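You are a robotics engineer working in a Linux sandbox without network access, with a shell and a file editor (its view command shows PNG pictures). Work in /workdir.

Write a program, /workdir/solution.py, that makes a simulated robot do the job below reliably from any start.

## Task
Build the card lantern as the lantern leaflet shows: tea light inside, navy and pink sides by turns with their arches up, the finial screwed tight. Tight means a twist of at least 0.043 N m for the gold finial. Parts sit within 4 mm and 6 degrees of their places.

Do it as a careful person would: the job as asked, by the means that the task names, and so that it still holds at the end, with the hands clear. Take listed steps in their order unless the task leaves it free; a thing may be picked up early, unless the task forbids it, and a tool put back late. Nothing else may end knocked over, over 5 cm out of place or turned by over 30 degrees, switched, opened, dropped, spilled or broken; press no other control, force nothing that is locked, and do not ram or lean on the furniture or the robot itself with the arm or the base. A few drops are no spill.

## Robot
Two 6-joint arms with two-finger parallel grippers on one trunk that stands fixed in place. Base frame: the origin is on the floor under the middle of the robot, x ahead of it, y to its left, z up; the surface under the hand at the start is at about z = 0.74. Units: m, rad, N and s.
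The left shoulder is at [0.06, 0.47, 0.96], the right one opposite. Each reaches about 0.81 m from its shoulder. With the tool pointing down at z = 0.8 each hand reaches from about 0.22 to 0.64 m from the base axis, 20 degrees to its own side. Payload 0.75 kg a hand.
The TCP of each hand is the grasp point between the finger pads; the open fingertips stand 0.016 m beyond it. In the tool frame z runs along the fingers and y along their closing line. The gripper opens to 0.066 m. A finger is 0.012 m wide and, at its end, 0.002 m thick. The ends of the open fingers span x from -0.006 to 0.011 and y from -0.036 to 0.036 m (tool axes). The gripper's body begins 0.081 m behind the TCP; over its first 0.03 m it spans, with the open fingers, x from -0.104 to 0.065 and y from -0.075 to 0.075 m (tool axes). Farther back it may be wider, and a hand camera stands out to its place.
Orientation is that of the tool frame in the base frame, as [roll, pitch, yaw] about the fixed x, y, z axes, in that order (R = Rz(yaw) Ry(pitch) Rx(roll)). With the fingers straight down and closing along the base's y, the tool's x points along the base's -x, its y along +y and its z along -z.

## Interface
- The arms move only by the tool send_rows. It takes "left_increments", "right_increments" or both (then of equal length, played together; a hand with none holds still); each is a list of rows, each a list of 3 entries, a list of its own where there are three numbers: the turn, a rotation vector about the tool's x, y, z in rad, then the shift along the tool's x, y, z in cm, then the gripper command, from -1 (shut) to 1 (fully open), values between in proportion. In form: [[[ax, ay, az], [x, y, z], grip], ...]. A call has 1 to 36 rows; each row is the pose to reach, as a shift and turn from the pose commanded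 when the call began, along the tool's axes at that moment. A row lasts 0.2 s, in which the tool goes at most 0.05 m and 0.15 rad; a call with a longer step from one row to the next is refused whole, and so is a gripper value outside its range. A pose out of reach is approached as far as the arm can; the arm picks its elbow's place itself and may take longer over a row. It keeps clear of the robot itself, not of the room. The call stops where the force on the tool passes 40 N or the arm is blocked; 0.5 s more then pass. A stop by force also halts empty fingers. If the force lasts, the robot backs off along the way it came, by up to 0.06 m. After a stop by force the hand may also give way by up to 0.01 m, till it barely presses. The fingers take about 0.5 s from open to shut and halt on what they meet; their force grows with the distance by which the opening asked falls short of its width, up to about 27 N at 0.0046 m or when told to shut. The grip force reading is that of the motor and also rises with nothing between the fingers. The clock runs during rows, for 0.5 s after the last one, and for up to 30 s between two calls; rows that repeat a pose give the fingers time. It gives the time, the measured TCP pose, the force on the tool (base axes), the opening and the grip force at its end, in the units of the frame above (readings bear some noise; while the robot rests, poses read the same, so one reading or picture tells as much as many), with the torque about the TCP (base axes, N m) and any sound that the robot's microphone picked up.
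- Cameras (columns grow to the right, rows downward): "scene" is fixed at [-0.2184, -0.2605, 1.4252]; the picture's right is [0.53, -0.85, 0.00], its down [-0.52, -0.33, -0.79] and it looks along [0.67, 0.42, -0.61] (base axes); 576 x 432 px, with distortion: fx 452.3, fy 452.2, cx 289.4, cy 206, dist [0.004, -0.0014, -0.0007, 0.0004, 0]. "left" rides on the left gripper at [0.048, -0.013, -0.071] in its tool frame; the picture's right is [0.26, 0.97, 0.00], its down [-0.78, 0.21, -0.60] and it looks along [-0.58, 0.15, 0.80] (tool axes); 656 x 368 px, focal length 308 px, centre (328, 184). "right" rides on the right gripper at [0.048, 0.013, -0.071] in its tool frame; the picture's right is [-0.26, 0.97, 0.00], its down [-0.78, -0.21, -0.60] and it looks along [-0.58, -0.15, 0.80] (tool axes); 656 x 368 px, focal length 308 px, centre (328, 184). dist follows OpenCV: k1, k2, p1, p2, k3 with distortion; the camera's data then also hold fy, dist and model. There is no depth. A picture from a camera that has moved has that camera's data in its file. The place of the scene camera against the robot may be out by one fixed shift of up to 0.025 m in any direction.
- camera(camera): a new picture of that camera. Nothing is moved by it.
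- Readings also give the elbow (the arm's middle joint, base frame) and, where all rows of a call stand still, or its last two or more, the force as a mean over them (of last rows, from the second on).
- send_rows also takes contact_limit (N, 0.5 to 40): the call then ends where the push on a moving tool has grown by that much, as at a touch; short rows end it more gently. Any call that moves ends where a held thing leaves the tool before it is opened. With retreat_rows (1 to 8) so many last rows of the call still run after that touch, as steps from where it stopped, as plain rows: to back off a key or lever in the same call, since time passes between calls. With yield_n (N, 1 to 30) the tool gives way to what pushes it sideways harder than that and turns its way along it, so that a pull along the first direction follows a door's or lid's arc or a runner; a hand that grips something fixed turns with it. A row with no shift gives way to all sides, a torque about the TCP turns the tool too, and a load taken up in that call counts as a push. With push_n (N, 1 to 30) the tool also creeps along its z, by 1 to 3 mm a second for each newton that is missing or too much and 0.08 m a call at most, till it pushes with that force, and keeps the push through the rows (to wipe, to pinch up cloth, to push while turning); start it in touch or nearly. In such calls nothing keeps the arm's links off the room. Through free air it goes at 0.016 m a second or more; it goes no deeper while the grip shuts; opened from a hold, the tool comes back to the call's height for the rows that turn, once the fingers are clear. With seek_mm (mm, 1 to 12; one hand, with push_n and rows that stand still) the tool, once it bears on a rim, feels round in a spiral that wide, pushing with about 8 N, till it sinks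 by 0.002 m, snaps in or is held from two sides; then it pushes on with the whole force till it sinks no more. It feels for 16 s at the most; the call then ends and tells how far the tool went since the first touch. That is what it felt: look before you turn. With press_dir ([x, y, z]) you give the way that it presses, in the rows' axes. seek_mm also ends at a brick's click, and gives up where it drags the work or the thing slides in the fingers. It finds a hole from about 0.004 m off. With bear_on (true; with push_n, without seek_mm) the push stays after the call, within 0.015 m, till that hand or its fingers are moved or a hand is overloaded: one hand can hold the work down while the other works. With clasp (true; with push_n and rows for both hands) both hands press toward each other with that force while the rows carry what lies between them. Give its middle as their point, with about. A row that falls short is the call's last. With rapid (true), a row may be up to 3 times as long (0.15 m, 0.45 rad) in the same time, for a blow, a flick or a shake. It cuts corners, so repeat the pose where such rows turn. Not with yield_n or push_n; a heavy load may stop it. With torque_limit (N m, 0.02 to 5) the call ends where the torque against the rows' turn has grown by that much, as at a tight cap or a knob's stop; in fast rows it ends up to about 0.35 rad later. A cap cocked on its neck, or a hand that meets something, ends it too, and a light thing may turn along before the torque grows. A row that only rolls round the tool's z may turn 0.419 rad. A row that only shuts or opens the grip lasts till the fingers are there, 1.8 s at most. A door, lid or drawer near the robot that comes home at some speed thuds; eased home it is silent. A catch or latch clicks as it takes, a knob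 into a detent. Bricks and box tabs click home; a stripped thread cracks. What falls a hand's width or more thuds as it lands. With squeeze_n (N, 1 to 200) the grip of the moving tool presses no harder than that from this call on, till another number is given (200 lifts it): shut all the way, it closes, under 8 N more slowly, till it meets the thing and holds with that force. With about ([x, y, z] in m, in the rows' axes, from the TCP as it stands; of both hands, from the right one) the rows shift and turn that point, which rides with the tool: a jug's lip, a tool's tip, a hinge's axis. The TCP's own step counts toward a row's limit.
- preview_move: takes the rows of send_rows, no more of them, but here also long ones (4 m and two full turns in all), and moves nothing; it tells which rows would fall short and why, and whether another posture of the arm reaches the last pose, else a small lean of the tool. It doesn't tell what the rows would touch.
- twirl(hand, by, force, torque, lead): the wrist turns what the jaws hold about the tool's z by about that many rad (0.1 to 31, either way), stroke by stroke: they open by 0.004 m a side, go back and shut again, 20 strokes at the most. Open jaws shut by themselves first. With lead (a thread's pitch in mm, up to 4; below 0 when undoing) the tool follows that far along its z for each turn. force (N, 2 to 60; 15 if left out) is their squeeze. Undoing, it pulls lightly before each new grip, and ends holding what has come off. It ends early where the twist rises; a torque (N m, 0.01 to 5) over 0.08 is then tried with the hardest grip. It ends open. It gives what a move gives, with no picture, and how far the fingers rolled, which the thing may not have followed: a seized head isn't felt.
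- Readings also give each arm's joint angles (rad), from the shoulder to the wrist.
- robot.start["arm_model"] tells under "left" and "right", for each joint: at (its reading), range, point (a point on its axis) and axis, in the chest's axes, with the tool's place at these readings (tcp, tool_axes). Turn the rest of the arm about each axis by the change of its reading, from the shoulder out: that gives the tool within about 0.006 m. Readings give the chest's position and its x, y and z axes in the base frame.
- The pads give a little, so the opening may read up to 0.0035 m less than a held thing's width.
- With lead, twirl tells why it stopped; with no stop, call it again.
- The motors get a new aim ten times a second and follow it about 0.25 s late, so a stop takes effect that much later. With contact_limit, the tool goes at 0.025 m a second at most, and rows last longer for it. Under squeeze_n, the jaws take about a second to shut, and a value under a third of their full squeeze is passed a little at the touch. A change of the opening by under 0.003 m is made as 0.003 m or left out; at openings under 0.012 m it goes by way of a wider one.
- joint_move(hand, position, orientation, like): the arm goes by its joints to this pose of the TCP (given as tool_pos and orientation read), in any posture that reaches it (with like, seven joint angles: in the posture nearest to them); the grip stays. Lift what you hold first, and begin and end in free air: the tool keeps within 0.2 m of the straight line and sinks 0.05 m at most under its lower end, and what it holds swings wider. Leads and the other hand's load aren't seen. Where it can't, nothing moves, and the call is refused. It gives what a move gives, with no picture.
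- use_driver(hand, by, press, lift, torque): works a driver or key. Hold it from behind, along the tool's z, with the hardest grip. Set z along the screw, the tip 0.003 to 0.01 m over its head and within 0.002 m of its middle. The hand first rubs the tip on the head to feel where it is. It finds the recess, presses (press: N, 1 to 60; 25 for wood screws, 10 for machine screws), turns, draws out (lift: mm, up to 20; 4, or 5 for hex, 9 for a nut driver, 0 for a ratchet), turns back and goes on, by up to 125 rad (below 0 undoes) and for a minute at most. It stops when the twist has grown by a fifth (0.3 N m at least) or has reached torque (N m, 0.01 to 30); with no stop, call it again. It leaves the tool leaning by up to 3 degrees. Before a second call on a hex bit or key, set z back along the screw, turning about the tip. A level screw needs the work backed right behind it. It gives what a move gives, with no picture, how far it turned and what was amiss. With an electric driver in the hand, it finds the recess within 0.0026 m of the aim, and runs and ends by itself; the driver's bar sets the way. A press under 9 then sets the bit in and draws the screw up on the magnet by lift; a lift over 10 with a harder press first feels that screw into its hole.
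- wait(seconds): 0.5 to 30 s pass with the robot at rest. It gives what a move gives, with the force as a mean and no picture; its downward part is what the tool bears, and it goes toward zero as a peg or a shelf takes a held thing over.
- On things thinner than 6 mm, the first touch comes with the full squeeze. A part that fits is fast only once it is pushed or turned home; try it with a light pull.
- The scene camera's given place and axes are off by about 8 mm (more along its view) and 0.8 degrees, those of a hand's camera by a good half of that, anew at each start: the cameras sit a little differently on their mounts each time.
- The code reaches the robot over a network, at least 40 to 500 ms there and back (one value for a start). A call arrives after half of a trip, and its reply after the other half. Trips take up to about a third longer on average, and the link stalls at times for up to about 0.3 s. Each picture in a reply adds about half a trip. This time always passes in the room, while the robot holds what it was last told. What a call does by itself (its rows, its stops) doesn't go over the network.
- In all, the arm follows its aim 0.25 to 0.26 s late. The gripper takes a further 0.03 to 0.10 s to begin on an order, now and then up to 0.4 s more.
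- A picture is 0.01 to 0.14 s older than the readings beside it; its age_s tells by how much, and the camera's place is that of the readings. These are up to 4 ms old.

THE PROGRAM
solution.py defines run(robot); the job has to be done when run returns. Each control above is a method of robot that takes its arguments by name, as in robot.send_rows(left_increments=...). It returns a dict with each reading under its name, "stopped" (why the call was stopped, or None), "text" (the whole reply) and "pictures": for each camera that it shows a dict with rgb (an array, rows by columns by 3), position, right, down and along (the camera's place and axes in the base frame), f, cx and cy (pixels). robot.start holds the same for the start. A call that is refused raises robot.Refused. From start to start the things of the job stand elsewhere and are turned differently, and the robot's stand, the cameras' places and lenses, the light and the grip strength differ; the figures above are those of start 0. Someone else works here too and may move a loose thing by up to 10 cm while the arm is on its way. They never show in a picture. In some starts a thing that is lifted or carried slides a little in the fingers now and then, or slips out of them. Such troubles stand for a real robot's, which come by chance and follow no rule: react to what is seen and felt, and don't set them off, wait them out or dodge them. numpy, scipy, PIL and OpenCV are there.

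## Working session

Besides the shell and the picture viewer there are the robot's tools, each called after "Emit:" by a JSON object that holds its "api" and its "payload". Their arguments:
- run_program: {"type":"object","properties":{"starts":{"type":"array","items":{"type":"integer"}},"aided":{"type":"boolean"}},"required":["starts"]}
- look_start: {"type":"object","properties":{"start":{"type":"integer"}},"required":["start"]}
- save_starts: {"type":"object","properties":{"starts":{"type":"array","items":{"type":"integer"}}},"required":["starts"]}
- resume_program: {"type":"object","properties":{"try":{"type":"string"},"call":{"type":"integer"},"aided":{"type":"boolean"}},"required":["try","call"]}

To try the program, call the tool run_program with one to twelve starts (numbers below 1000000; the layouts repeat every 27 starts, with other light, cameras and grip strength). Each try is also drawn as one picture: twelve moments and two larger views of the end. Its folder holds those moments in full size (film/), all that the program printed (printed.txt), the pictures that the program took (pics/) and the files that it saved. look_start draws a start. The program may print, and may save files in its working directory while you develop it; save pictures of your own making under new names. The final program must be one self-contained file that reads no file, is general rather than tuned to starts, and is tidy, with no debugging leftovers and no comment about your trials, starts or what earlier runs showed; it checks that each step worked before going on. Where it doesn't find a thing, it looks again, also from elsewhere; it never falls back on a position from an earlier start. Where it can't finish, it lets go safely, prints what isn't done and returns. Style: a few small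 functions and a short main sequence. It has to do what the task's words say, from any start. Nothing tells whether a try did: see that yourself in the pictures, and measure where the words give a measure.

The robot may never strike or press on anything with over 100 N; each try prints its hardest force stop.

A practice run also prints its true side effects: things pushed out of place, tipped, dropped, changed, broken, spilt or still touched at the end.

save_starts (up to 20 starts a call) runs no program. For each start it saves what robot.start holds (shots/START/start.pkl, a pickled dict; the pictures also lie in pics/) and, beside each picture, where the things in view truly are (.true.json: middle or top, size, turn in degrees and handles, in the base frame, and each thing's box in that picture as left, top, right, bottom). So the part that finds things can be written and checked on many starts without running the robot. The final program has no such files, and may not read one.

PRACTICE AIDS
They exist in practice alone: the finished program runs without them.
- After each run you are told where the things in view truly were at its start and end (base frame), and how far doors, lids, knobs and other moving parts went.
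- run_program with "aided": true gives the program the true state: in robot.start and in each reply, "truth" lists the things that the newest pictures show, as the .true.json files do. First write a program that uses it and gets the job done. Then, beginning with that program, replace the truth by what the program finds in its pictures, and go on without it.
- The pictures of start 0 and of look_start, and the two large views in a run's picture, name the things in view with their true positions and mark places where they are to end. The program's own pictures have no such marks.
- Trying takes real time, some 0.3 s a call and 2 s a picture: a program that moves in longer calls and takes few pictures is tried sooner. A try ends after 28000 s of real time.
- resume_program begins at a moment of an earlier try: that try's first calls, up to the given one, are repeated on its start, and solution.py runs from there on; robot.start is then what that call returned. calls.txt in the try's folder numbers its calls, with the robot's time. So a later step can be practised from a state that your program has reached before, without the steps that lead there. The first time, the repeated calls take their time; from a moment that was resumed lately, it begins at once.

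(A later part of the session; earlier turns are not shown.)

View /workdir/start0/pics/000_scene.png

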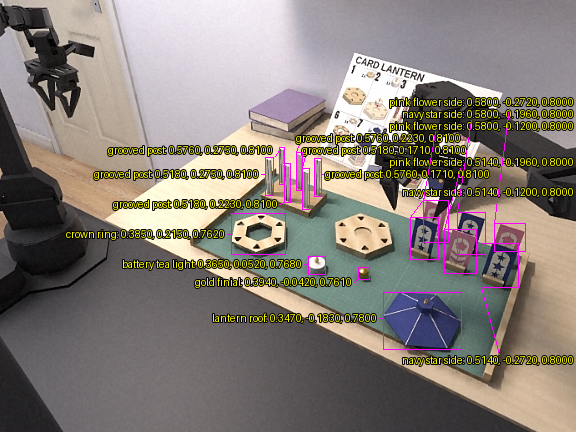

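View /workdir/runs/070_start423/film.png

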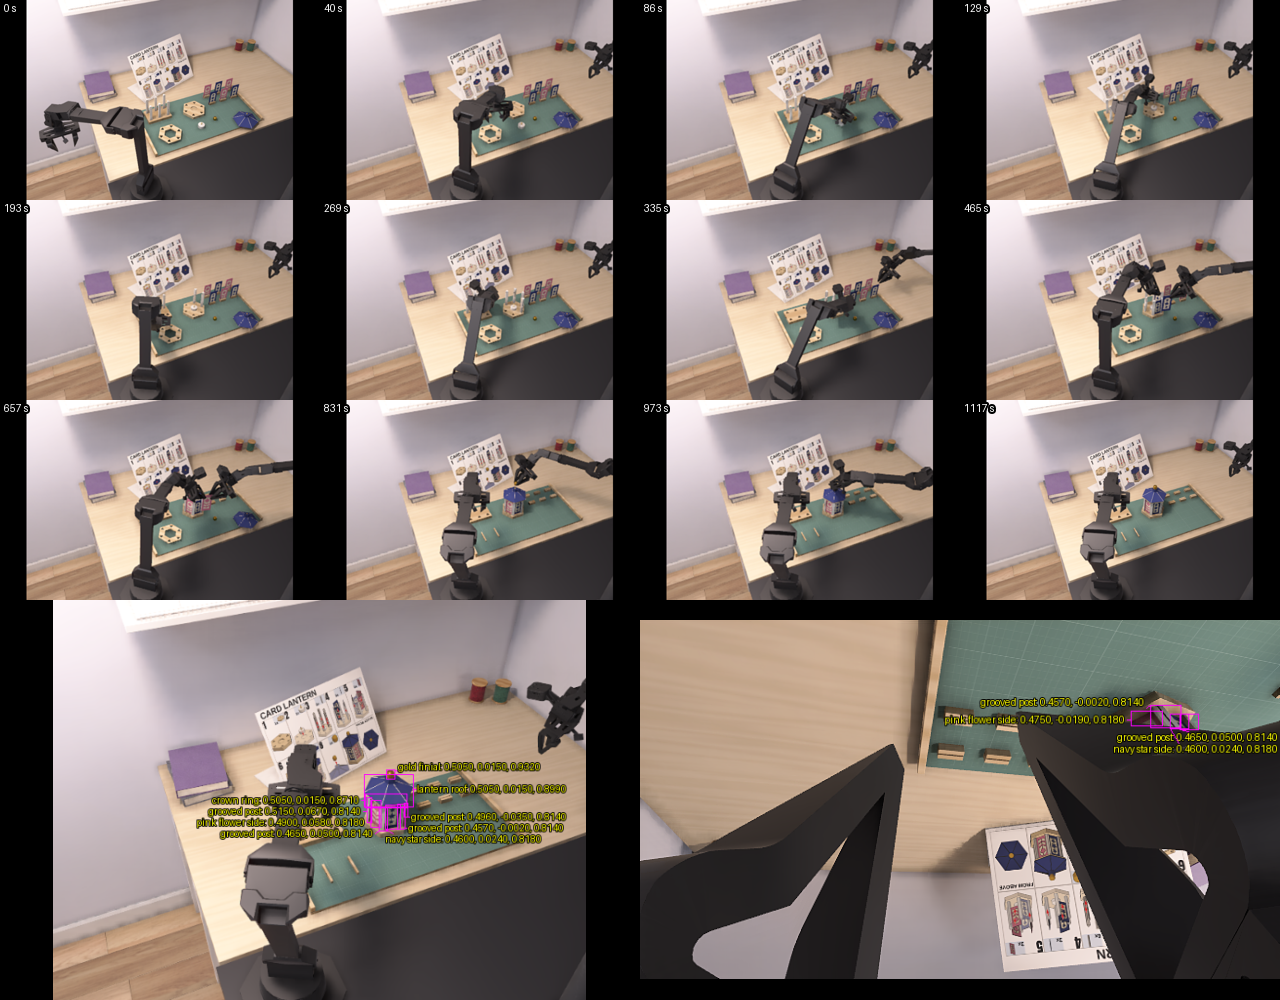

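View /workdir/dev/a.png

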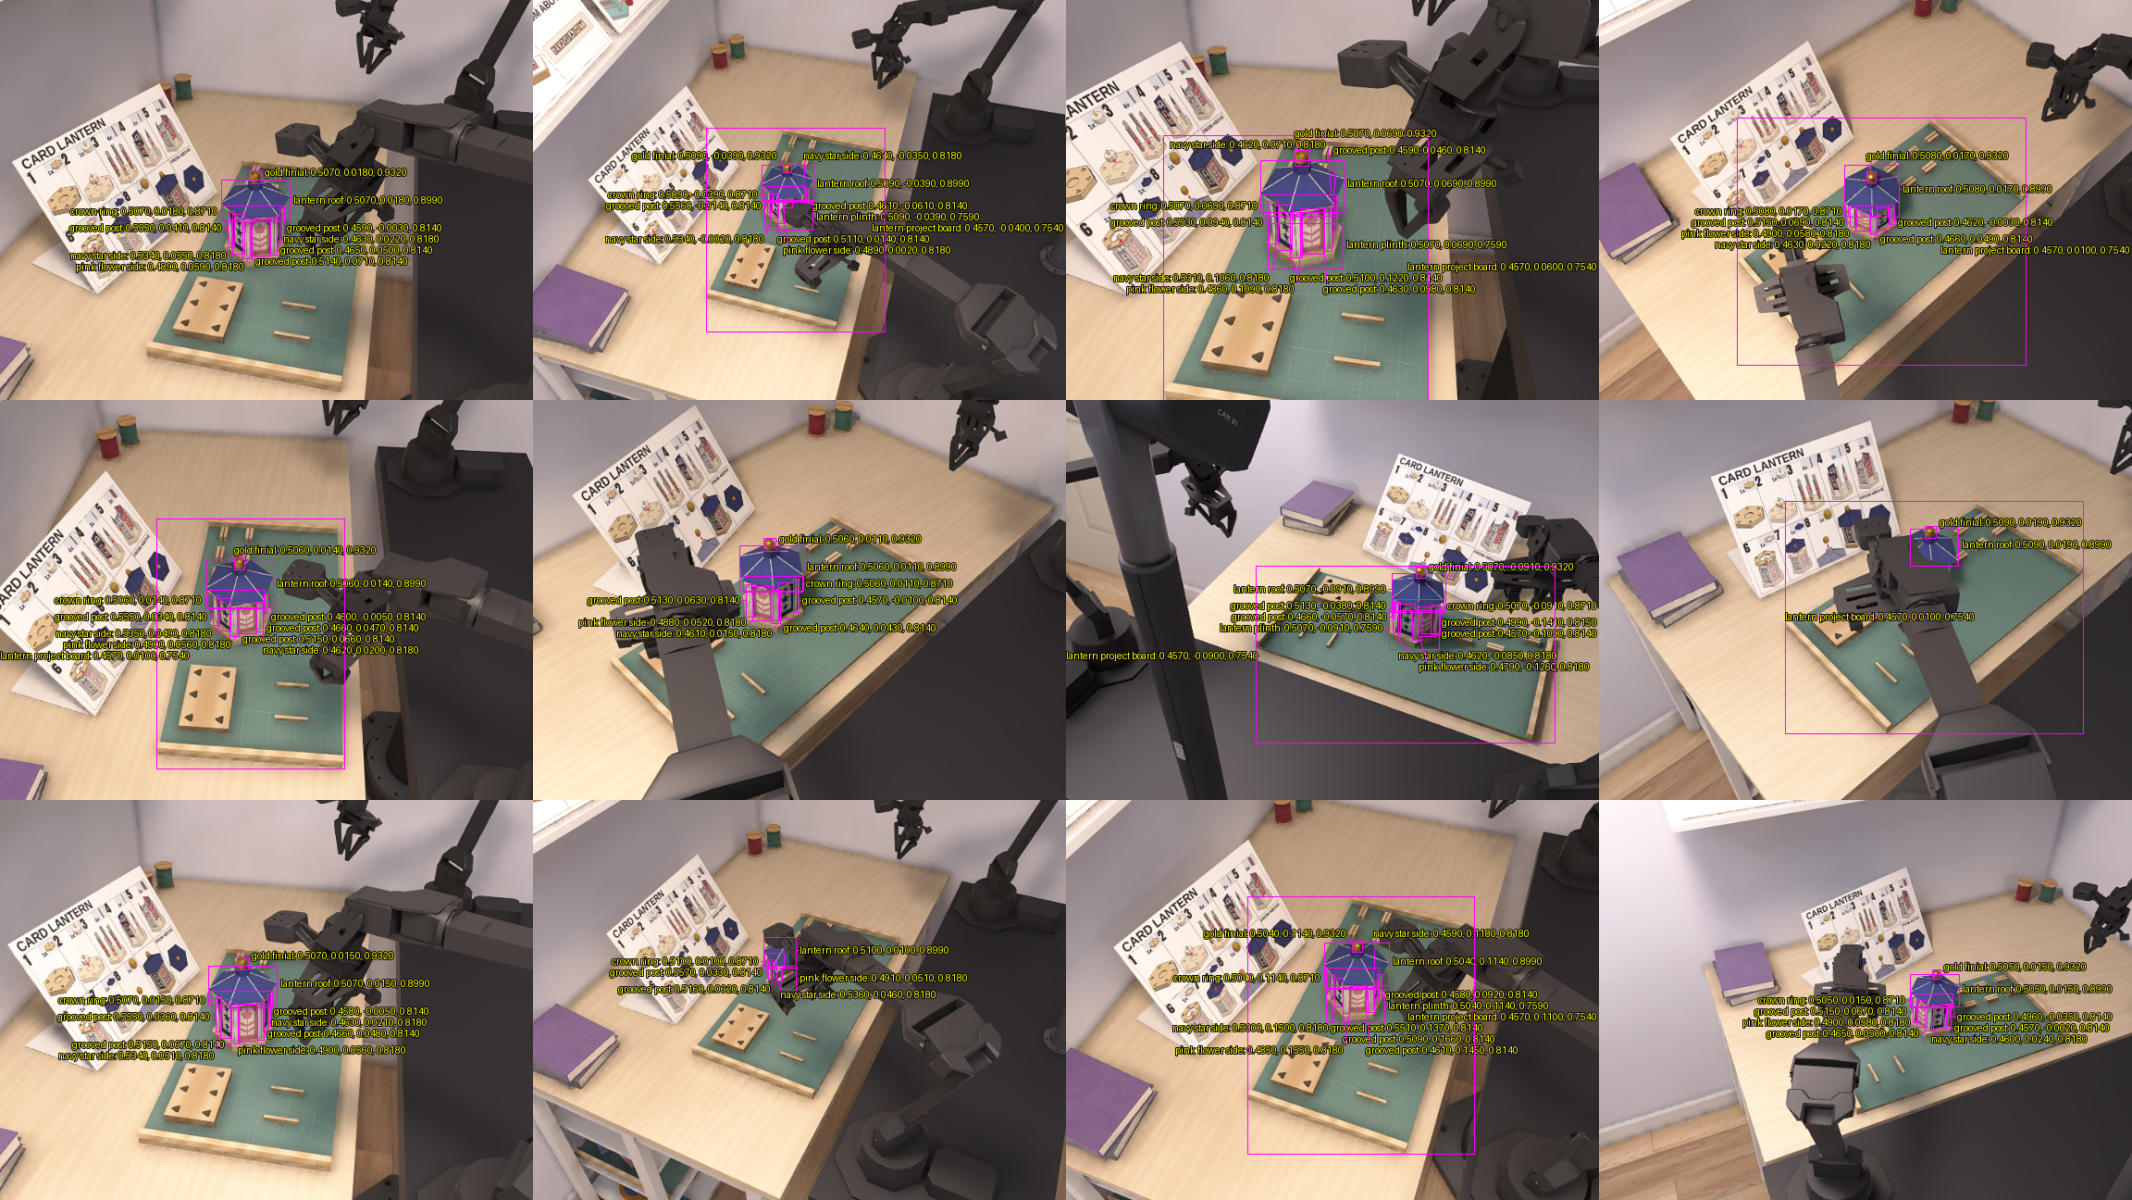

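Emit:
{"api": "run_program", "payload": {"starts": [424,425,426,427,428,429,430,431,432,433,434,435]}}

```text
start 424: the program ran to its end; ended at 1342 s after 556 calls; force stops 0; side effects: none; picture: runs/071_start424/film.png
truly, at the start (base frame, m): grooved post middle [0.518, 0.272, 0.81], turned -60.0 degrees; grooved post middle [0.518, 0.324, 0.81], turned -60.0 degrees; grooved post middle [0.518, 0.376, 0.81], turned -60.0 degrees; grooved post middle [0.576, 0.272, 0.81], turned -60.0 degrees; grooved post middle [0.576, 0.324, 0.81], turned -60.0 degrees; grooved post middle [0.576, 0.376, 0.81], turned -60.0 degrees; navy star side middle [0.514, -0.02, 0.8], turned -90.0 degrees; pink flower side middle [0.514, -0.096, 0.8], turned -90.0 degrees; navy star side middle [0.514, -0.172, 0.8], turned -90.0 degrees; pink flower side middle [0.58, -0.02, 0.8], turned -90.0 degrees; navy star side middle [0.58, -0.096, 0.8], turned -90.0 degrees; pink flower side middle [0.58, -0.172, 0.8], turned -90.0 degrees; battery tea light middle [0.382, 0.145, 0.768], turned -69.0 degrees; crown ring middle [0.385, 0.315, 0.762], turned -90.0 degrees; lantern roof middle [0.35, -0.1, 0.78], turned 57.0 degrees; gold finial middle [0.377, 0.081, 0.761], turned -99.0 degrees
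truly, at the end (base frame, m): grooved post middle [0.556, 0.141, 0.814], turned -100.0 degrees; grooved post middle [0.46, 0.103, 0.814], turned -160.0 degrees; grooved post middle [0.517, 0.173, 0.814], turned -160.0 degrees; grooved post middle [0.467, 0.155, 0.814], turned -100.0 degrees; pink flower side middle [0.479, 0.086, 0.818], turned -40.0 degrees; navy star side middle [0.536, 0.155, 0.818], turned -40.0 degrees; pink flower side middle [0.492, 0.163, 0.818], turned -160.0 degrees; crown ring middle [0.507, 0.121, 0.871], turned -100.0 degrees; lantern roof middle [0.507, 0.121, 0.899], turned 78.0 degrees; gold finial middle [0.507, 0.121, 0.932], turned -88.0 degrees; lantern project board middle [0.457, 0.11, 0.754], turned -90.0 degrees; lantern plinth middle [0.507, 0.121, 0.759], turned -99.0 degrees
Once more, since the post does not go into its socket.
The lantern is built.

start 425: the program ran to its end; ended at 1211 s after 599 calls; force stops 0; side effects: none; picture: runs/071_start425/film.png
truly, at the start (base frame, m): grooved post middle [0.518, 0.171, 0.81], turned -60.0 degrees; grooved post middle [0.518, 0.223, 0.81], turned -60.0 degrees; grooved post middle [0.518, 0.275, 0.81], turned -60.0 degrees; grooved post middle [0.576, 0.171, 0.81], turned -60.0 degrees; grooved post middle [0.576, 0.223, 0.81], turned -60.0 degrees; grooved post middle [0.576, 0.275, 0.81], turned -60.0 degrees; navy star side middle [0.514, -0.12, 0.8], turned -90.0 degrees; pink flower side middle [0.516, -0.196, 0.8], turned -90.0 degrees; navy star side middle [0.516, -0.272, 0.8], turned -90.0 degrees; pink flower side middle [0.58, -0.12, 0.8], turned -90.0 degrees; navy star side middle [0.58, -0.196, 0.8], turned -90.0 degrees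; pink flower side middle [0.58, -0.272, 0.8], turned -90.0 degrees; battery tea light middle [0.401, 0.029, 0.768], turned 79.0 degrees; crown ring middle [0.385, 0.215, 0.762], turned -90.0 degrees; lantern roof middle [0.33, -0.237, 0.78], turned 144.0 degrees; gold finial middle [0.4, -0.084, 0.761], turned -20.0 degrees
truly, at the end (base frame, m): grooved post middle [0.5, -0.042, 0.814], turned -98.0 degrees; grooved post middle [0.46, -0.012, 0.814], turned -158.0 degrees; grooved post middle [0.463, 0.038, 0.814], turned 23.0 degrees; navy star side middle [0.461, 0.014, 0.818], turned -97.0 degrees; pink flower side middle [0.479, -0.028, 0.818], turned -37.0 degrees; crown ring middle [0.506, 0.008, 0.871], turned -37.0 degrees; lantern roof middle [0.506, 0.008, 0.899], turned 80.0 degrees; gold finial middle [0.506, 0.008, 0.932], turned 17.0 degrees
The lantern is built.

start 426: the program ran to its end; ended at 1213 s after 568 calls; force stops 0; side effects: none; picture: runs/071_start426/film.png
truly, at the start (base frame, m): grooved post middle [0.518, 0.272, 0.81], turned -60.0 degrees; grooved post middle [0.518, 0.324, 0.81], turned -60.0 degrees; grooved post middle [0.518, 0.376, 0.81], turned -60.0 degrees; grooved post middle [0.576, 0.272, 0.81], turned -60.0 degrees; grooved post middle [0.576, 0.324, 0.81], turned -60.0 degrees; grooved post middle [0.576, 0.376, 0.81], turned -60.0 degrees; navy star side middle [0.514, -0.02, 0.8], turned -90.0 degrees; pink flower side middle [0.514, -0.096, 0.8], turned -90.0 degrees; navy star side middle [0.514, -0.172, 0.8], turned -90.0 degrees; pink flower side middle [0.58, -0.02, 0.8], turned -90.0 degrees; navy star side middle [0.58, -0.096, 0.8], turned -90.0 degrees; pink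 flower side middle [0.58, -0.172, 0.8], turned -90.0 degrees; battery tea light middle [0.399, 0.152, 0.768], turned -94.0 degrees; crown ring middle [0.385, 0.315, 0.762], turned -90.0 degrees; lantern roof middle [0.318, -0.136, 0.78], turned 104.0 degrees; gold finial middle [0.397, 0.056, 0.761], turned 157.0 degrees
truly, at the end (base frame, m): grooved post middle [0.46, 0.143, 0.815], turned -95.0 degrees; grooved post middle [0.454, 0.09, 0.814], turned -35.0 degrees; navy star side middle [0.458, 0.116, 0.818], turned -95.0 degrees; pink flower side middle [0.478, 0.075, 0.818], turned -35.0 degrees; lantern roof middle [0.503, 0.112, 0.899], turned 143.0 degrees; gold finial middle [0.503, 0.112, 0.932], turned 180.0 degrees; lantern project board middle [0.457, 0.11, 0.754], turned -90.0 degrees; lantern plinth middle [0.503, 0.112, 0.759], turned -95.0 degrees
Once more, since the crown ring does not go home.
The lantern is built.

start 427: the program ran to its end; ended at 1195 s after 559 calls; force stops 0; side effects: none; picture: runs/071_start427/film.png
truly, at the start (base frame, m): grooved post middle [0.518, 0.071, 0.81], turned -60.0 degrees; grooved post middle [0.518, 0.123, 0.81], turned -60.0 degrees; grooved post middle [0.518, 0.175, 0.81], turned -60.0 degrees; grooved post middle [0.576, 0.071, 0.81], turned -60.0 degrees; grooved post middle [0.576, 0.123, 0.81], turned -60.0 degrees; grooved post middle [0.576, 0.175, 0.81], turned -60.0 degrees; navy star side middle [0.514, -0.22, 0.8], turned -90.0 degrees; pink flower side middle [0.514, -0.296, 0.8], turned -90.0 degrees; navy star side middle [0.514, -0.372, 0.8], turned -90.0 degrees; pink flower side middle [0.58, -0.22, 0.8], turned -90.0 degrees; navy star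 side middle [0.58, -0.296, 0.8], turned -90.0 degrees; pink flower side middle [0.58, -0.372, 0.8], turned -90.0 degrees; battery tea light middle [0.379, -0.043, 0.768], turned -78.0 degrees; crown ring middle [0.385, 0.115, 0.762], turned -90.0 degrees; lantern roof middle [0.339, -0.329, 0.78], turned -78.0 degrees; gold finial middle [0.376, -0.176, 0.761], turned 159.0 degrees
truly, at the end (base frame, m): grooved post middle [0.499, -0.142, 0.814], turned -97.0 degrees; grooved post middle [0.552, -0.069, 0.814], turned -97.0 degrees; grooved post middle [0.463, -0.059, 0.814], turned -97.0 degrees; grooved post middle [0.509, -0.039, 0.814], turned -37.0 degrees; grooved post middle [0.456, -0.112, 0.814], turned -37.0 degrees; navy star side middle [0.46, -0.086, 0.818], turned -97.0 degrees; pink flower side middle [0.478, -0.128, 0.818], turned 143.0 degrees; navy star side middle [0.532, -0.055, 0.818], turned -37.0 degrees; pink flower side middle [0.487, -0.05, 0.818], turned -157.0 degrees; crown ring middle [0.505, -0.091, 0.871], turned -97.0 degrees; lantern roof middle [0.505, -0.091, 0.899], turned -159.0 degrees; gold finial middle [0.505, -0.091, 0.932], turned -173.0 degrees; lantern plinth middle [0.505, -0.092, 0.759], turned -96.0 degrees; lantern project board middle [0.457, -0.09, 0.754], turned -90.0 degrees
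The lantern is built.

start 428: the program ran to its end; ended at 1250 s after 556 calls; force stops 0; side effects: none; picture: runs/071_start428/film.png
truly, at the start (base frame, m): grooved post middle [0.518, 0.171, 0.81], turned -60.0 degrees; grooved post middle [0.518, 0.223, 0.81], turned -60.0 degrees; grooved post middle [0.518, 0.275, 0.81], turned -60.0 degrees; grooved post middle [0.576, 0.171, 0.81], turned -60.0 degrees; grooved post middle [0.576, 0.223, 0.81], turned -60.0 degrees; grooved post middle [0.576, 0.275, 0.81], turned -60.0 degrees; navy star side middle [0.514, -0.12, 0.8], turned -90.0 degrees; pink flower side middle [0.514, -0.196, 0.8], turned -90.0 degrees; navy star side middle [0.514, -0.272, 0.8], turned -90.0 degrees; pink flower side middle [0.58, -0.12, 0.8], turned -90.0 degrees; navy star side middle [0.58, -0.196, 0.8], turned -90.0 degrees; pink flower side middle [0.58, -0.272, 0.8], turned -90.0 degrees; battery tea light middle [0.395, 0.06, 0.768], turned 124.0 degrees; crown ring middle [0.385, 0.215, 0.762], turned -90.0 degrees; lantern roof middle [0.348, -0.136, 0.78], turned 173.0 degrees; gold finial middle [0.413, -0.031, 0.761], turned 22.0 degrees
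truly, at the end (base frame, m): grooved post middle [0.549, 0.04, 0.814], turned -92.0 degrees; grooved post middle [0.501, -0.036, 0.814], turned -92.0 degrees; grooved post middle [0.506, 0.067, 0.814], turned -152.0 degrees; grooved post middle [0.459, 0.043, 0.814], turned -93.0 degrees; grooved post middle [0.455, -0.009, 0.814], turned -33.0 degrees; navy star side middle [0.458, 0.016, 0.818], turned -93.0 degrees; pink flower side middle [0.479, -0.024, 0.818], turned -32.0 degrees; navy star side middle [0.527, 0.052, 0.818], turned -32.0 degrees; pink flower side middle [0.548, 0.012, 0.818], turned -92.0 degrees; crown ring middle [0.515, 0.014, 0.878], turned 147.0 degrees; lantern roof middle [0.348, -0.136, 0.78], turned 172.0 degrees; gold finial middle [0.413, -0.031, 0.761], turned 22.0 degrees; lantern project board middle [0.457, 0.01, 0.754], turned -90.0 degrees
Once more, since the post does not go into its socket.
Once more, since the left arm stopped: stopped in row 33 (left hand): the held thing left the tool; the commanded pose is now the measured one.
Once more, since the crown ring is nowhere to be seen.
Once more, since the crown ring is nowhere to be seen.
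Once more, since the crown ring is nowhere to be seen.
Once more, since the crown ring is nowhere to be seen.
Once more, since the crown ring is nowhere to be seen.
Once more, since the crown ring is nowhere to be seen.
Once more, since the crown ring is nowhere to be seen.
Stopped, since the crown ring could not be set. Not done: crown ring, roof, finial.

start 429: the program ran to its end; ended at 1400 s after 603 calls; force stops 0; side effects: none; picture: runs/071_start429/film.png
truly, at the start (base frame, m): grooved post middle [0.518, 0.172, 0.81], turned -60.0 degrees; grooved post middle [0.518, 0.224, 0.81], turned -60.0 degrees; grooved post middle [0.518, 0.276, 0.81], turned -60.0 degrees; grooved post middle [0.576, 0.172, 0.81], turned -60.0 degrees; grooved post middle [0.576, 0.224, 0.81], turned -60.0 degrees; grooved post middle [0.576, 0.276, 0.81], turned -60.0 degrees; navy star side middle [0.514, -0.12, 0.8], turned -90.0 degrees; pink flower side middle [0.514, -0.196, 0.8], turned -90.0 degrees; navy star side middle [0.514, -0.272, 0.8], turned -90.0 degrees; pink flower side middle [0.58, -0.12, 0.8], turned -90.0 degrees; navy star side middle [0.58, -0.196, 0.8], turned -90.0 degrees; pink flower side middle [0.58, -0.272, 0.8], turned -90.0 degrees; battery tea light middle [0.39, 0.033, 0.768], turned 16.0 degrees; crown ring middle [0.385, 0.215, 0.762], turned -90.0 degrees; lantern roof middle [0.361, -0.207, 0.78], turned -57.0 degrees; gold finial middle [0.365, -0.032, 0.761], turned -90.0 degrees
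truly, at the end (base frame, m): grooved post middle [0.545, -0.023, 0.814], turned -174.0 degrees; grooved post middle [0.492, -0.028, 0.814], turned -114.0 degrees; grooved post middle [0.462, 0.012, 0.814], turned -174.0 degrees; navy star side middle [0.517, -0.026, 0.818], turned -174.0 degrees; pink flower side middle [0.476, -0.008, 0.818], turned -54.0 degrees; crown ring middle [0.512, 0.019, 0.871], turned -54.0 degrees; lantern roof middle [0.512, 0.019, 0.899], turned -56.0 degrees; gold finial middle [0.512, 0.019, 0.932], turned -83.0 degrees
The lantern is built.

start 430: the program ran to its end; ended at 1238 s after 560 calls; force stops 0; side effects: none; picture: runs/071_start430/film.png
truly, at the start (base frame, m): grooved post middle [0.518, 0.272, 0.81], turned -60.0 degrees; grooved post middle [0.518, 0.324, 0.81], turned -60.0 degrees; grooved post middle [0.518, 0.376, 0.81], turned -60.0 degrees; grooved post middle [0.576, 0.272, 0.81], turned -60.0 degrees; grooved post middle [0.576, 0.324, 0.81], turned -60.0 degrees; grooved post middle [0.576, 0.376, 0.81], turned -60.0 degrees; navy star side middle [0.514, -0.02, 0.8], turned -90.0 degrees; pink flower side middle [0.514, -0.096, 0.8], turned -90.0 degrees; navy star side middle [0.514, -0.172, 0.8], turned -90.0 degrees; pink flower side middle [0.58, -0.02, 0.8], turned -90.0 degrees; navy star side middle [0.58, -0.096, 0.8], turned -90.0 degrees; pink flower side middle [0.58, -0.172, 0.8], turned -90.0 degrees; battery tea light middle [0.392, 0.168, 0.768], turned 34.0 degrees; crown ring middle [0.385, 0.315, 0.762], turned -90.0 degrees; lantern roof middle [0.386, -0.131, 0.78], turned 18.0 degrees; gold finial middle [0.409, 0.025, 0.761], turned 44.0 degrees
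truly, at the end (base frame, m): grooved post middle [0.552, 0.083, 0.814], turned -157.0 degrees; grooved post middle [0.504, 0.063, 0.814], turned -97.0 degrees; grooved post middle [0.463, 0.093, 0.814], turned -157.0 degrees; grooved post middle [0.467, 0.145, 0.814], turned -97.0 degrees; navy star side middle [0.464, 0.118, 0.818], turned -96.0 degrees; navy star side middle [0.527, 0.072, 0.818], turned -157.0 degrees; pink flower side middle [0.482, 0.077, 0.818], turned -36.0 degrees; crown ring middle [0.509, 0.113, 0.871], turned 144.0 degrees; lantern roof middle [0.509, 0.113, 0.899], turned 21.0 degrees; gold finial middle [0.509, 0.113, 0.932], turned 65.0 degrees; lantern project board middle [0.457, 0.11, 0.754], turned -90.0 degrees; lantern plinth middle [0.509, 0.113, 0.759], turned -96.0 degrees
The lantern is built.

start 431: the program ran to its end; ended at 1226 s after 555 calls; force stops 0; side effects: none; picture: runs/071_start431/film.png
truly, at the start (base frame, m): grooved post middle [0.518, 0.171, 0.81], turned -60.0 degrees; grooved post middle [0.518, 0.223, 0.81], turned -60.0 degrees; grooved post middle [0.518, 0.275, 0.81], turned -60.0 degrees; grooved post middle [0.576, 0.172, 0.81], turned -60.0 degrees; grooved post middle [0.576, 0.224, 0.81], turned -60.0 degrees; grooved post middle [0.576, 0.276, 0.81], turned -60.0 degrees; navy star side middle [0.516, -0.12, 0.8], turned -90.0 degrees; pink flower side middle [0.516, -0.196, 0.8], turned -90.0 degrees; navy star side middle [0.516, -0.272, 0.8], turned -90.0 degrees; pink flower side middle [0.582, -0.12, 0.8], turned -90.0 degrees; navy star side middle [0.582, -0.196, 0.8], turned -90.0 degrees; pink flower side middle [0.582, -0.272, 0.8], turned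 -90.0 degrees; battery tea light middle [0.365, 0.052, 0.768], turned -90.0 degrees; crown ring middle [0.385, 0.215, 0.762], turned -90.0 degrees; lantern roof middle [0.356, -0.236, 0.78], turned 153.0 degrees; gold finial middle [0.391, -0.02, 0.761], turned 154.0 degrees
truly, at the end (base frame, m): grooved post middle [0.515, 0.068, 0.814], turned -159.0 degrees; grooved post middle [0.466, 0.049, 0.814], turned -98.0 degrees; grooved post middle [0.457, -0.003, 0.814], turned -39.0 degrees; navy star side middle [0.462, 0.022, 0.818], turned -99.0 degrees; pink flower side middle [0.49, 0.058, 0.818], turned -159.0 degrees; pink flower side middle [0.479, -0.02, 0.818], turned -39.0 degrees; crown ring middle [0.507, 0.016, 0.871], turned 141.0 degrees; lantern roof middle [0.507, 0.016, 0.899], turned 139.0 degrees; gold finial middle [0.507, 0.016, 0.932], turned 171.0 degrees
Once more, since the crown ring does not go home.
The lantern is built.

start 432: the program ran to its end; ended at 1271 s after 577 calls; force stops 0; side effects: none; picture: runs/071_start432/film.png
truly, at the start (base frame, m): grooved post middle [0.518, 0.171, 0.81], turned -60.0 degrees; grooved post middle [0.518, 0.223, 0.81], turned -60.0 degrees; grooved post middle [0.518, 0.275, 0.81], turned -60.0 degrees; grooved post middle [0.576, 0.171, 0.81], turned -60.0 degrees; grooved post middle [0.576, 0.223, 0.81], turned -60.0 degrees; grooved post middle [0.576, 0.275, 0.81], turned -60.0 degrees; navy star side middle [0.514, -0.12, 0.8], turned -90.0 degrees; pink flower side middle [0.514, -0.196, 0.8], turned -90.0 degrees; navy star side middle [0.514, -0.272, 0.8], turned -90.0 degrees; pink flower side middle [0.58, -0.12, 0.8], turned -90.0 degrees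; navy star side middle [0.58, -0.196, 0.8], turned -90.0 degrees; pink flower side middle [0.58, -0.272, 0.8], turned -90.0 degrees; battery tea light middle [0.365, 0.052, 0.768], turned -90.0 degrees; crown ring middle [0.385, 0.215, 0.762], turned -90.0 degrees; lantern roof middle [0.347, -0.183, 0.78], turned 177.0 degrees; gold finial middle [0.394, -0.042, 0.761], turned 132.0 degrees
truly, at the end (base frame, m): grooved post middle [0.502, -0.031, 0.814], turned -100.0 degrees; grooved post middle [0.52, 0.071, 0.814], turned -160.0 degrees; grooved post middle [0.47, 0.054, 0.814], turned -100.0 degrees; grooved post middle [0.46, 0.002, 0.814], turned -40.0 degrees; navy star side middle [0.465, 0.027, 0.818], turned -100.0 degrees; pink flower side middle [0.494, 0.061, 0.818], turned -160.0 degrees; pink flower side middle [0.481, -0.016, 0.818], turned -40.0 degrees; crown ring middle [0.51, 0.019, 0.871], turned 140.0 degrees; lantern roof middle [0.51, 0.019, 0.899], turned 78.0 degrees; gold finial middle [0.51, 0.019, 0.932], turned 161.0 degrees
Once more, since the pink side is caught on a post.
The lantern is built.

start 433: the program ran to its end; ended at 1328 s after 548 calls; force stops 0; side effects: none; picture: runs/071_start433/film.png
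truly, at the start (base frame, m): grooved post middle [0.518, 0.121, 0.81], turned -60.0 degrees; grooved post middle [0.518, 0.173, 0.81], turned -60.0 degrees; grooved post middle [0.518, 0.225, 0.81], turned -60.0 degrees; grooved post middle [0.576, 0.121, 0.81], turned -60.0 degrees; grooved post middle [0.576, 0.173, 0.81], turned -60.0 degrees; grooved post middle [0.576, 0.225, 0.81], turned -60.0 degrees; navy star side middle [0.514, -0.17, 0.8], turned -90.0 degrees; pink flower side middle [0.514, -0.246, 0.8], turned -90.0 degrees; navy star side middle [0.514, -0.322, 0.8], turned -90.0 degrees; pink flower side middle [0.58, -0.17, 0.8], turned -90.0 degrees; navy star side middle [0.58, -0.246, 0.8], turned -90.0 degrees; pink flower side middle [0.58, -0.322, 0.8], turned -90.0 degrees; battery tea light middle [0.365, 0.002, 0.768], turned -90.0 degrees; crown ring middle [0.385, 0.165, 0.762], turned -90.0 degrees; lantern roof middle [0.366, -0.254, 0.78], turned -112.0 degrees; gold finial middle [0.37, -0.064, 0.761], turned -109.0 degrees
truly, at the end (base frame, m): grooved post middle [0.459, -0.056, 0.814], turned -157.0 degrees; grooved post middle [0.552, -0.012, 0.814], turned -97.0 degrees; grooved post middle [0.5, -0.085, 0.814], turned -97.0 degrees; grooved post middle [0.461, -0.005, 0.814], turned 23.0 degrees; grooved post middle [0.509, 0.018, 0.814], turned -36.0 degrees; navy star side middle [0.46, -0.03, 0.818], turned -96.0 degrees; pink flower side middle [0.487, 0.006, 0.818], turned -156.0 degrees; pink flower side middle [0.478, -0.071, 0.818], turned 144.0 degrees; navy star side middle [0.531, 0.001, 0.818], turned -36.0 degrees; crown ring middle [0.505, -0.035, 0.871], turned -36.0 degrees; lantern roof middle [0.505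, -0.035, 0.899], turned -39.0 degrees
Once more, since the pink side has passed beside a post.
The lantern is built.

start 434: the program ran to its end; ended at 1283 s after 528 calls; force stops 0; side effects: none; picture: runs/071_start434/film.png
truly, at the start (base frame, m): grooved post middle [0.518, 0.171, 0.81], turned -60.0 degrees; grooved post middle [0.518, 0.223, 0.81], turned -60.0 degrees; grooved post middle [0.518, 0.275, 0.81], turned -60.0 degrees; grooved post middle [0.576, 0.171, 0.81], turned -60.0 degrees; grooved post middle [0.576, 0.223, 0.81], turned -60.0 degrees; grooved post middle [0.576, 0.275, 0.81], turned -60.0 degrees; navy star side middle [0.514, -0.12, 0.8], turned -90.0 degrees; pink flower side middle [0.514, -0.196, 0.8], turned -90.0 degrees; navy star side middle [0.514, -0.272, 0.8], turned -90.0 degrees; pink flower side middle [0.58, -0.12, 0.8], turned -90.0 degrees; navy star side middle [0.58, -0.196, 0.8], turned -90.0 degrees; pink flower side middle [0.58, -0.272, 0.8], turned -90.0 degrees; battery tea light middle [0.391, 0.067, 0.768], turned 13.0 degrees; crown ring middle [0.385, 0.215, 0.762], turned -90.0 degrees; lantern roof middle [0.319, -0.245, 0.78], turned 58.0 degrees; gold finial middle [0.415, -0.04, 0.761], turned 77.0 degrees
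truly, at the end (base frame, m): grooved post middle [0.455, -0.007, 0.814], turned -157.0 degrees; grooved post middle [0.496, -0.037, 0.814], turned -97.0 degrees; grooved post middle [0.508, 0.066, 0.814], turned -157.0 degrees; grooved post middle [0.459, 0.045, 0.814], turned -97.0 degrees; grooved post middle [0.549, 0.036, 0.814], turned -97.0 degrees; navy star side middle [0.456, 0.018, 0.818], turned -97.0 degrees; pink flower side middle [0.483, 0.055, 0.818], turned -157.0 degrees; pink flower side middle [0.474, -0.023, 0.818], turned -37.0 degrees; navy star side middle [0.528, 0.05, 0.818], turned -37.0 degrees; crown ring middle [0.501, 0.013, 0.871], turned 144.0 degrees; lantern roof middle [0.501, 0.013, 0.899], turned 81.0 degrees; gold finial middle [0.501, 0.013, 0.932], turned 87.0 degrees; lantern project board middle [0.457, 0.01, 0.754], turned -90.0 degrees
The lantern is built.

start 435: the program ran to its end; ended at 1111 s after 553 calls; force stops 0; side effects: none; picture: runs/071_start435/film.png
truly, at the start (base frame, m): grooved post middle [0.518, 0.171, 0.81], turned -60.0 degrees; grooved post middle [0.518, 0.223, 0.81], turned -60.0 degrees; grooved post middle [0.518, 0.275, 0.81], turned -60.0 degrees; grooved post middle [0.576, 0.171, 0.81], turned -60.0 degrees; grooved post middle [0.576, 0.223, 0.81], turned -60.0 degrees; grooved post middle [0.576, 0.275, 0.81], turned -60.0 degrees; navy star side middle [0.514, -0.12, 0.8], turned -90.0 degrees; pink flower side middle [0.514, -0.196, 0.8], turned -90.0 degrees; navy star side middle [0.514, -0.272, 0.8], turned -90.0 degrees; pink flower side middle [0.58, -0.12, 0.8], turned -90.0 degrees; navy star side middle [0.58, -0.196, 0.8], turned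 -90.0 degrees; pink flower side middle [0.58, -0.272, 0.8], turned -90.0 degrees; battery tea light middle [0.365, 0.052, 0.768], turned -90.0 degrees; crown ring middle [0.385, 0.215, 0.762], turned -90.0 degrees; lantern roof middle [0.325, -0.18, 0.78], turned 115.0 degrees; gold finial middle [0.41, -0.054, 0.761], turned -142.0 degrees
truly, at the end (base frame, m): grooved post middle [0.512, 0.059, 0.814], turned -158.0 degrees; grooved post middle [0.463, 0.04, 0.814], turned -98.0 degrees; grooved post middle [0.456, -0.013, 0.814], turned -38.0 degrees; navy star side middle [0.46, 0.012, 0.818], turned -97.0 degrees; pink flower side middle [0.487, 0.049, 0.818], turned -157.0 degrees; pink flower side middle [0.478, -0.029, 0.818], turned -37.0 degrees; crown ring middle [0.505, 0.007, 0.871], turned -37.0 degrees; lantern roof middle [0.505, 0.007, 0.899], turned 140.0 degrees; gold finial middle [0.505, 0.007, 0.932], turned -131.0 degrees
The lantern is built.
```

```bash
cd /workdir; cat dev/pp.py; ls runs/071_start428/pics | wc -l; ls runs/071_start428/pics | sed -n 1,6p; awk '{print}' runs/071_start428/calls.txt | sed -n 345,420p | tr '\n' ';'; echo; ls runs/071_start428/pics | grep png | sed -n 95,140p | tr '\n' ' '
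```

```text
import sys,cv2,glob,numpy as np
run=sorted(glob.glob('/workdir/runs/%s*'%sys.argv[1]))[0]; sc=float(sys.argv[2]); cols=int(sys.argv[3]); ims=[]
for a in sys.argv[4:]:
    v=[int(x) for x in a.split(',')]; im=cv2.imread(glob.glob(run+'/pics/%03d_*.png'%v[0])[0])[::-1,::-1]
    if len(v)>1: im=im[v[2]:v[2]+v[4],v[1]:v[1]+v[3]]
    im=cv2.resize(im,None,fx=sc,fy=sc,interpolation=cv2.INTER_AREA if sc<1 else cv2.INTER_CUBIC); cv2.putText(im,str(v[0]),(5,20),0,.6,(0,255,255),2); ims.append(im)
h,w=max(i.shape[0] for i in ims),max(i.shape[1] for i in ims)
ims=[np.pad(i,((0,h-i.shape[0]),(0,w-i.shape[1]),(0,0))) for i in ims]
while len(ims)%cols: ims.append(np.zeros_like(ims[0]))
cv2.imwrite('/workdir/dev/a.png',np.vstack([np.hstack(ims[i:i+cols]) for i in range(0,len(ims),cols)]))
326
000_left.json
000_left.png
000_right.json
000_right.png
000_scene.json
000_scene.png
345 777.0 s send_rows;346 779.7 s send_rows;347 782.3 s send_rows;348 783.1 s send_rows;349 784.4 s send_rows;350 786.0 s send_rows;351 788.8 s send_rows;352 793.4 s send_rows;353 800.3 s send_rows;354 806.5 s send_rows;355 807.7 s send_rows;356 807.9 s camera;357 810.1 s send_rows;358 812.0 s send_rows;359 819.0 s send_rows;360 819.1 s camera;361 822.7 s send_rows;362 822.8 s camera;363 826.3 s send_rows;364 826.4 s camera;365 827.9 s send_rows;366 828.9 s send_rows;367 831.1 s send_rows;368 831.3 s camera;369 833.3 s send_rows;370 838.3 s send_rows;371 838.5 s camera;372 841.3 s send_rows;373 842.1 s send_rows;374 842.9 s send_rows;375 844.2 s send_rows;376 846.2 s send_rows;377 847.5 s send_rows;378 856.8 s send_rows;379 858.4 s send_rows;380 859.3 s joint_move;381 866.1 s send_rows;382 866.3 s camera;383 867.3 s camera;384 869.9 s send_rows;385 871.1 s send_rows;386 871.2 s camera;387 875.6 s send_rows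;388 875.7 s camera;389 879.0 s send_rows;390 879.2 s camera;391 883.6 s send_rows;392 883.8 s camera;393 891.5 s send_rows;394 891.6 s camera;395 898.0 s send_rows;396 898.1 s camera;397 903.8 s send_rows;398 904.0 s camera;399 907.2 s send_rows;400 907.4 s camera;401 913.0 s send_rows;402 913.1 s camera;403 916.2 s send_rows;404 916.4 s camera;405 918.4 s send_rows;406 921.6 s send_rows;407 921.7 s camera;408 922.7 s camera;409 925.4 s send_rows;410 926.8 s send_rows;411 926.9 s camera;412 931.3 s send_rows;413 931.4 s camera;414 934.5 s send_rows;415 934.6 s camera;416 939.1 s send_rows;417 939.2 s camera;418 946.9 s send_rows;419 947.0 s camera;420 953.6 s send_rows;
462_left.png 464_left.png 466_left.png 468_left.png 471_left.png 473_right.png 475_right.png 477_right.png 479_right.png 482_left.png 483_left.png 486_left.png 488_left.png 490_left.png 492_left.png 494_left.png 497_left.png 499_right.png 501_right.png 503_right.png 505_right.png 508_left.png 509_left.png 512_left.png 514_left.png 516_left.png 518_left.png 520_left.png 523_left.png 525_right.png 527_right.png 529_right.png 531_right.png 534_left.png 535_left.png 538_left.png 540_left.png 542_left.png 544_left.png 546_left.png 548_left.png 551_right.png 553_right.png 555_right.png 557_right.png 560_left.png 
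```

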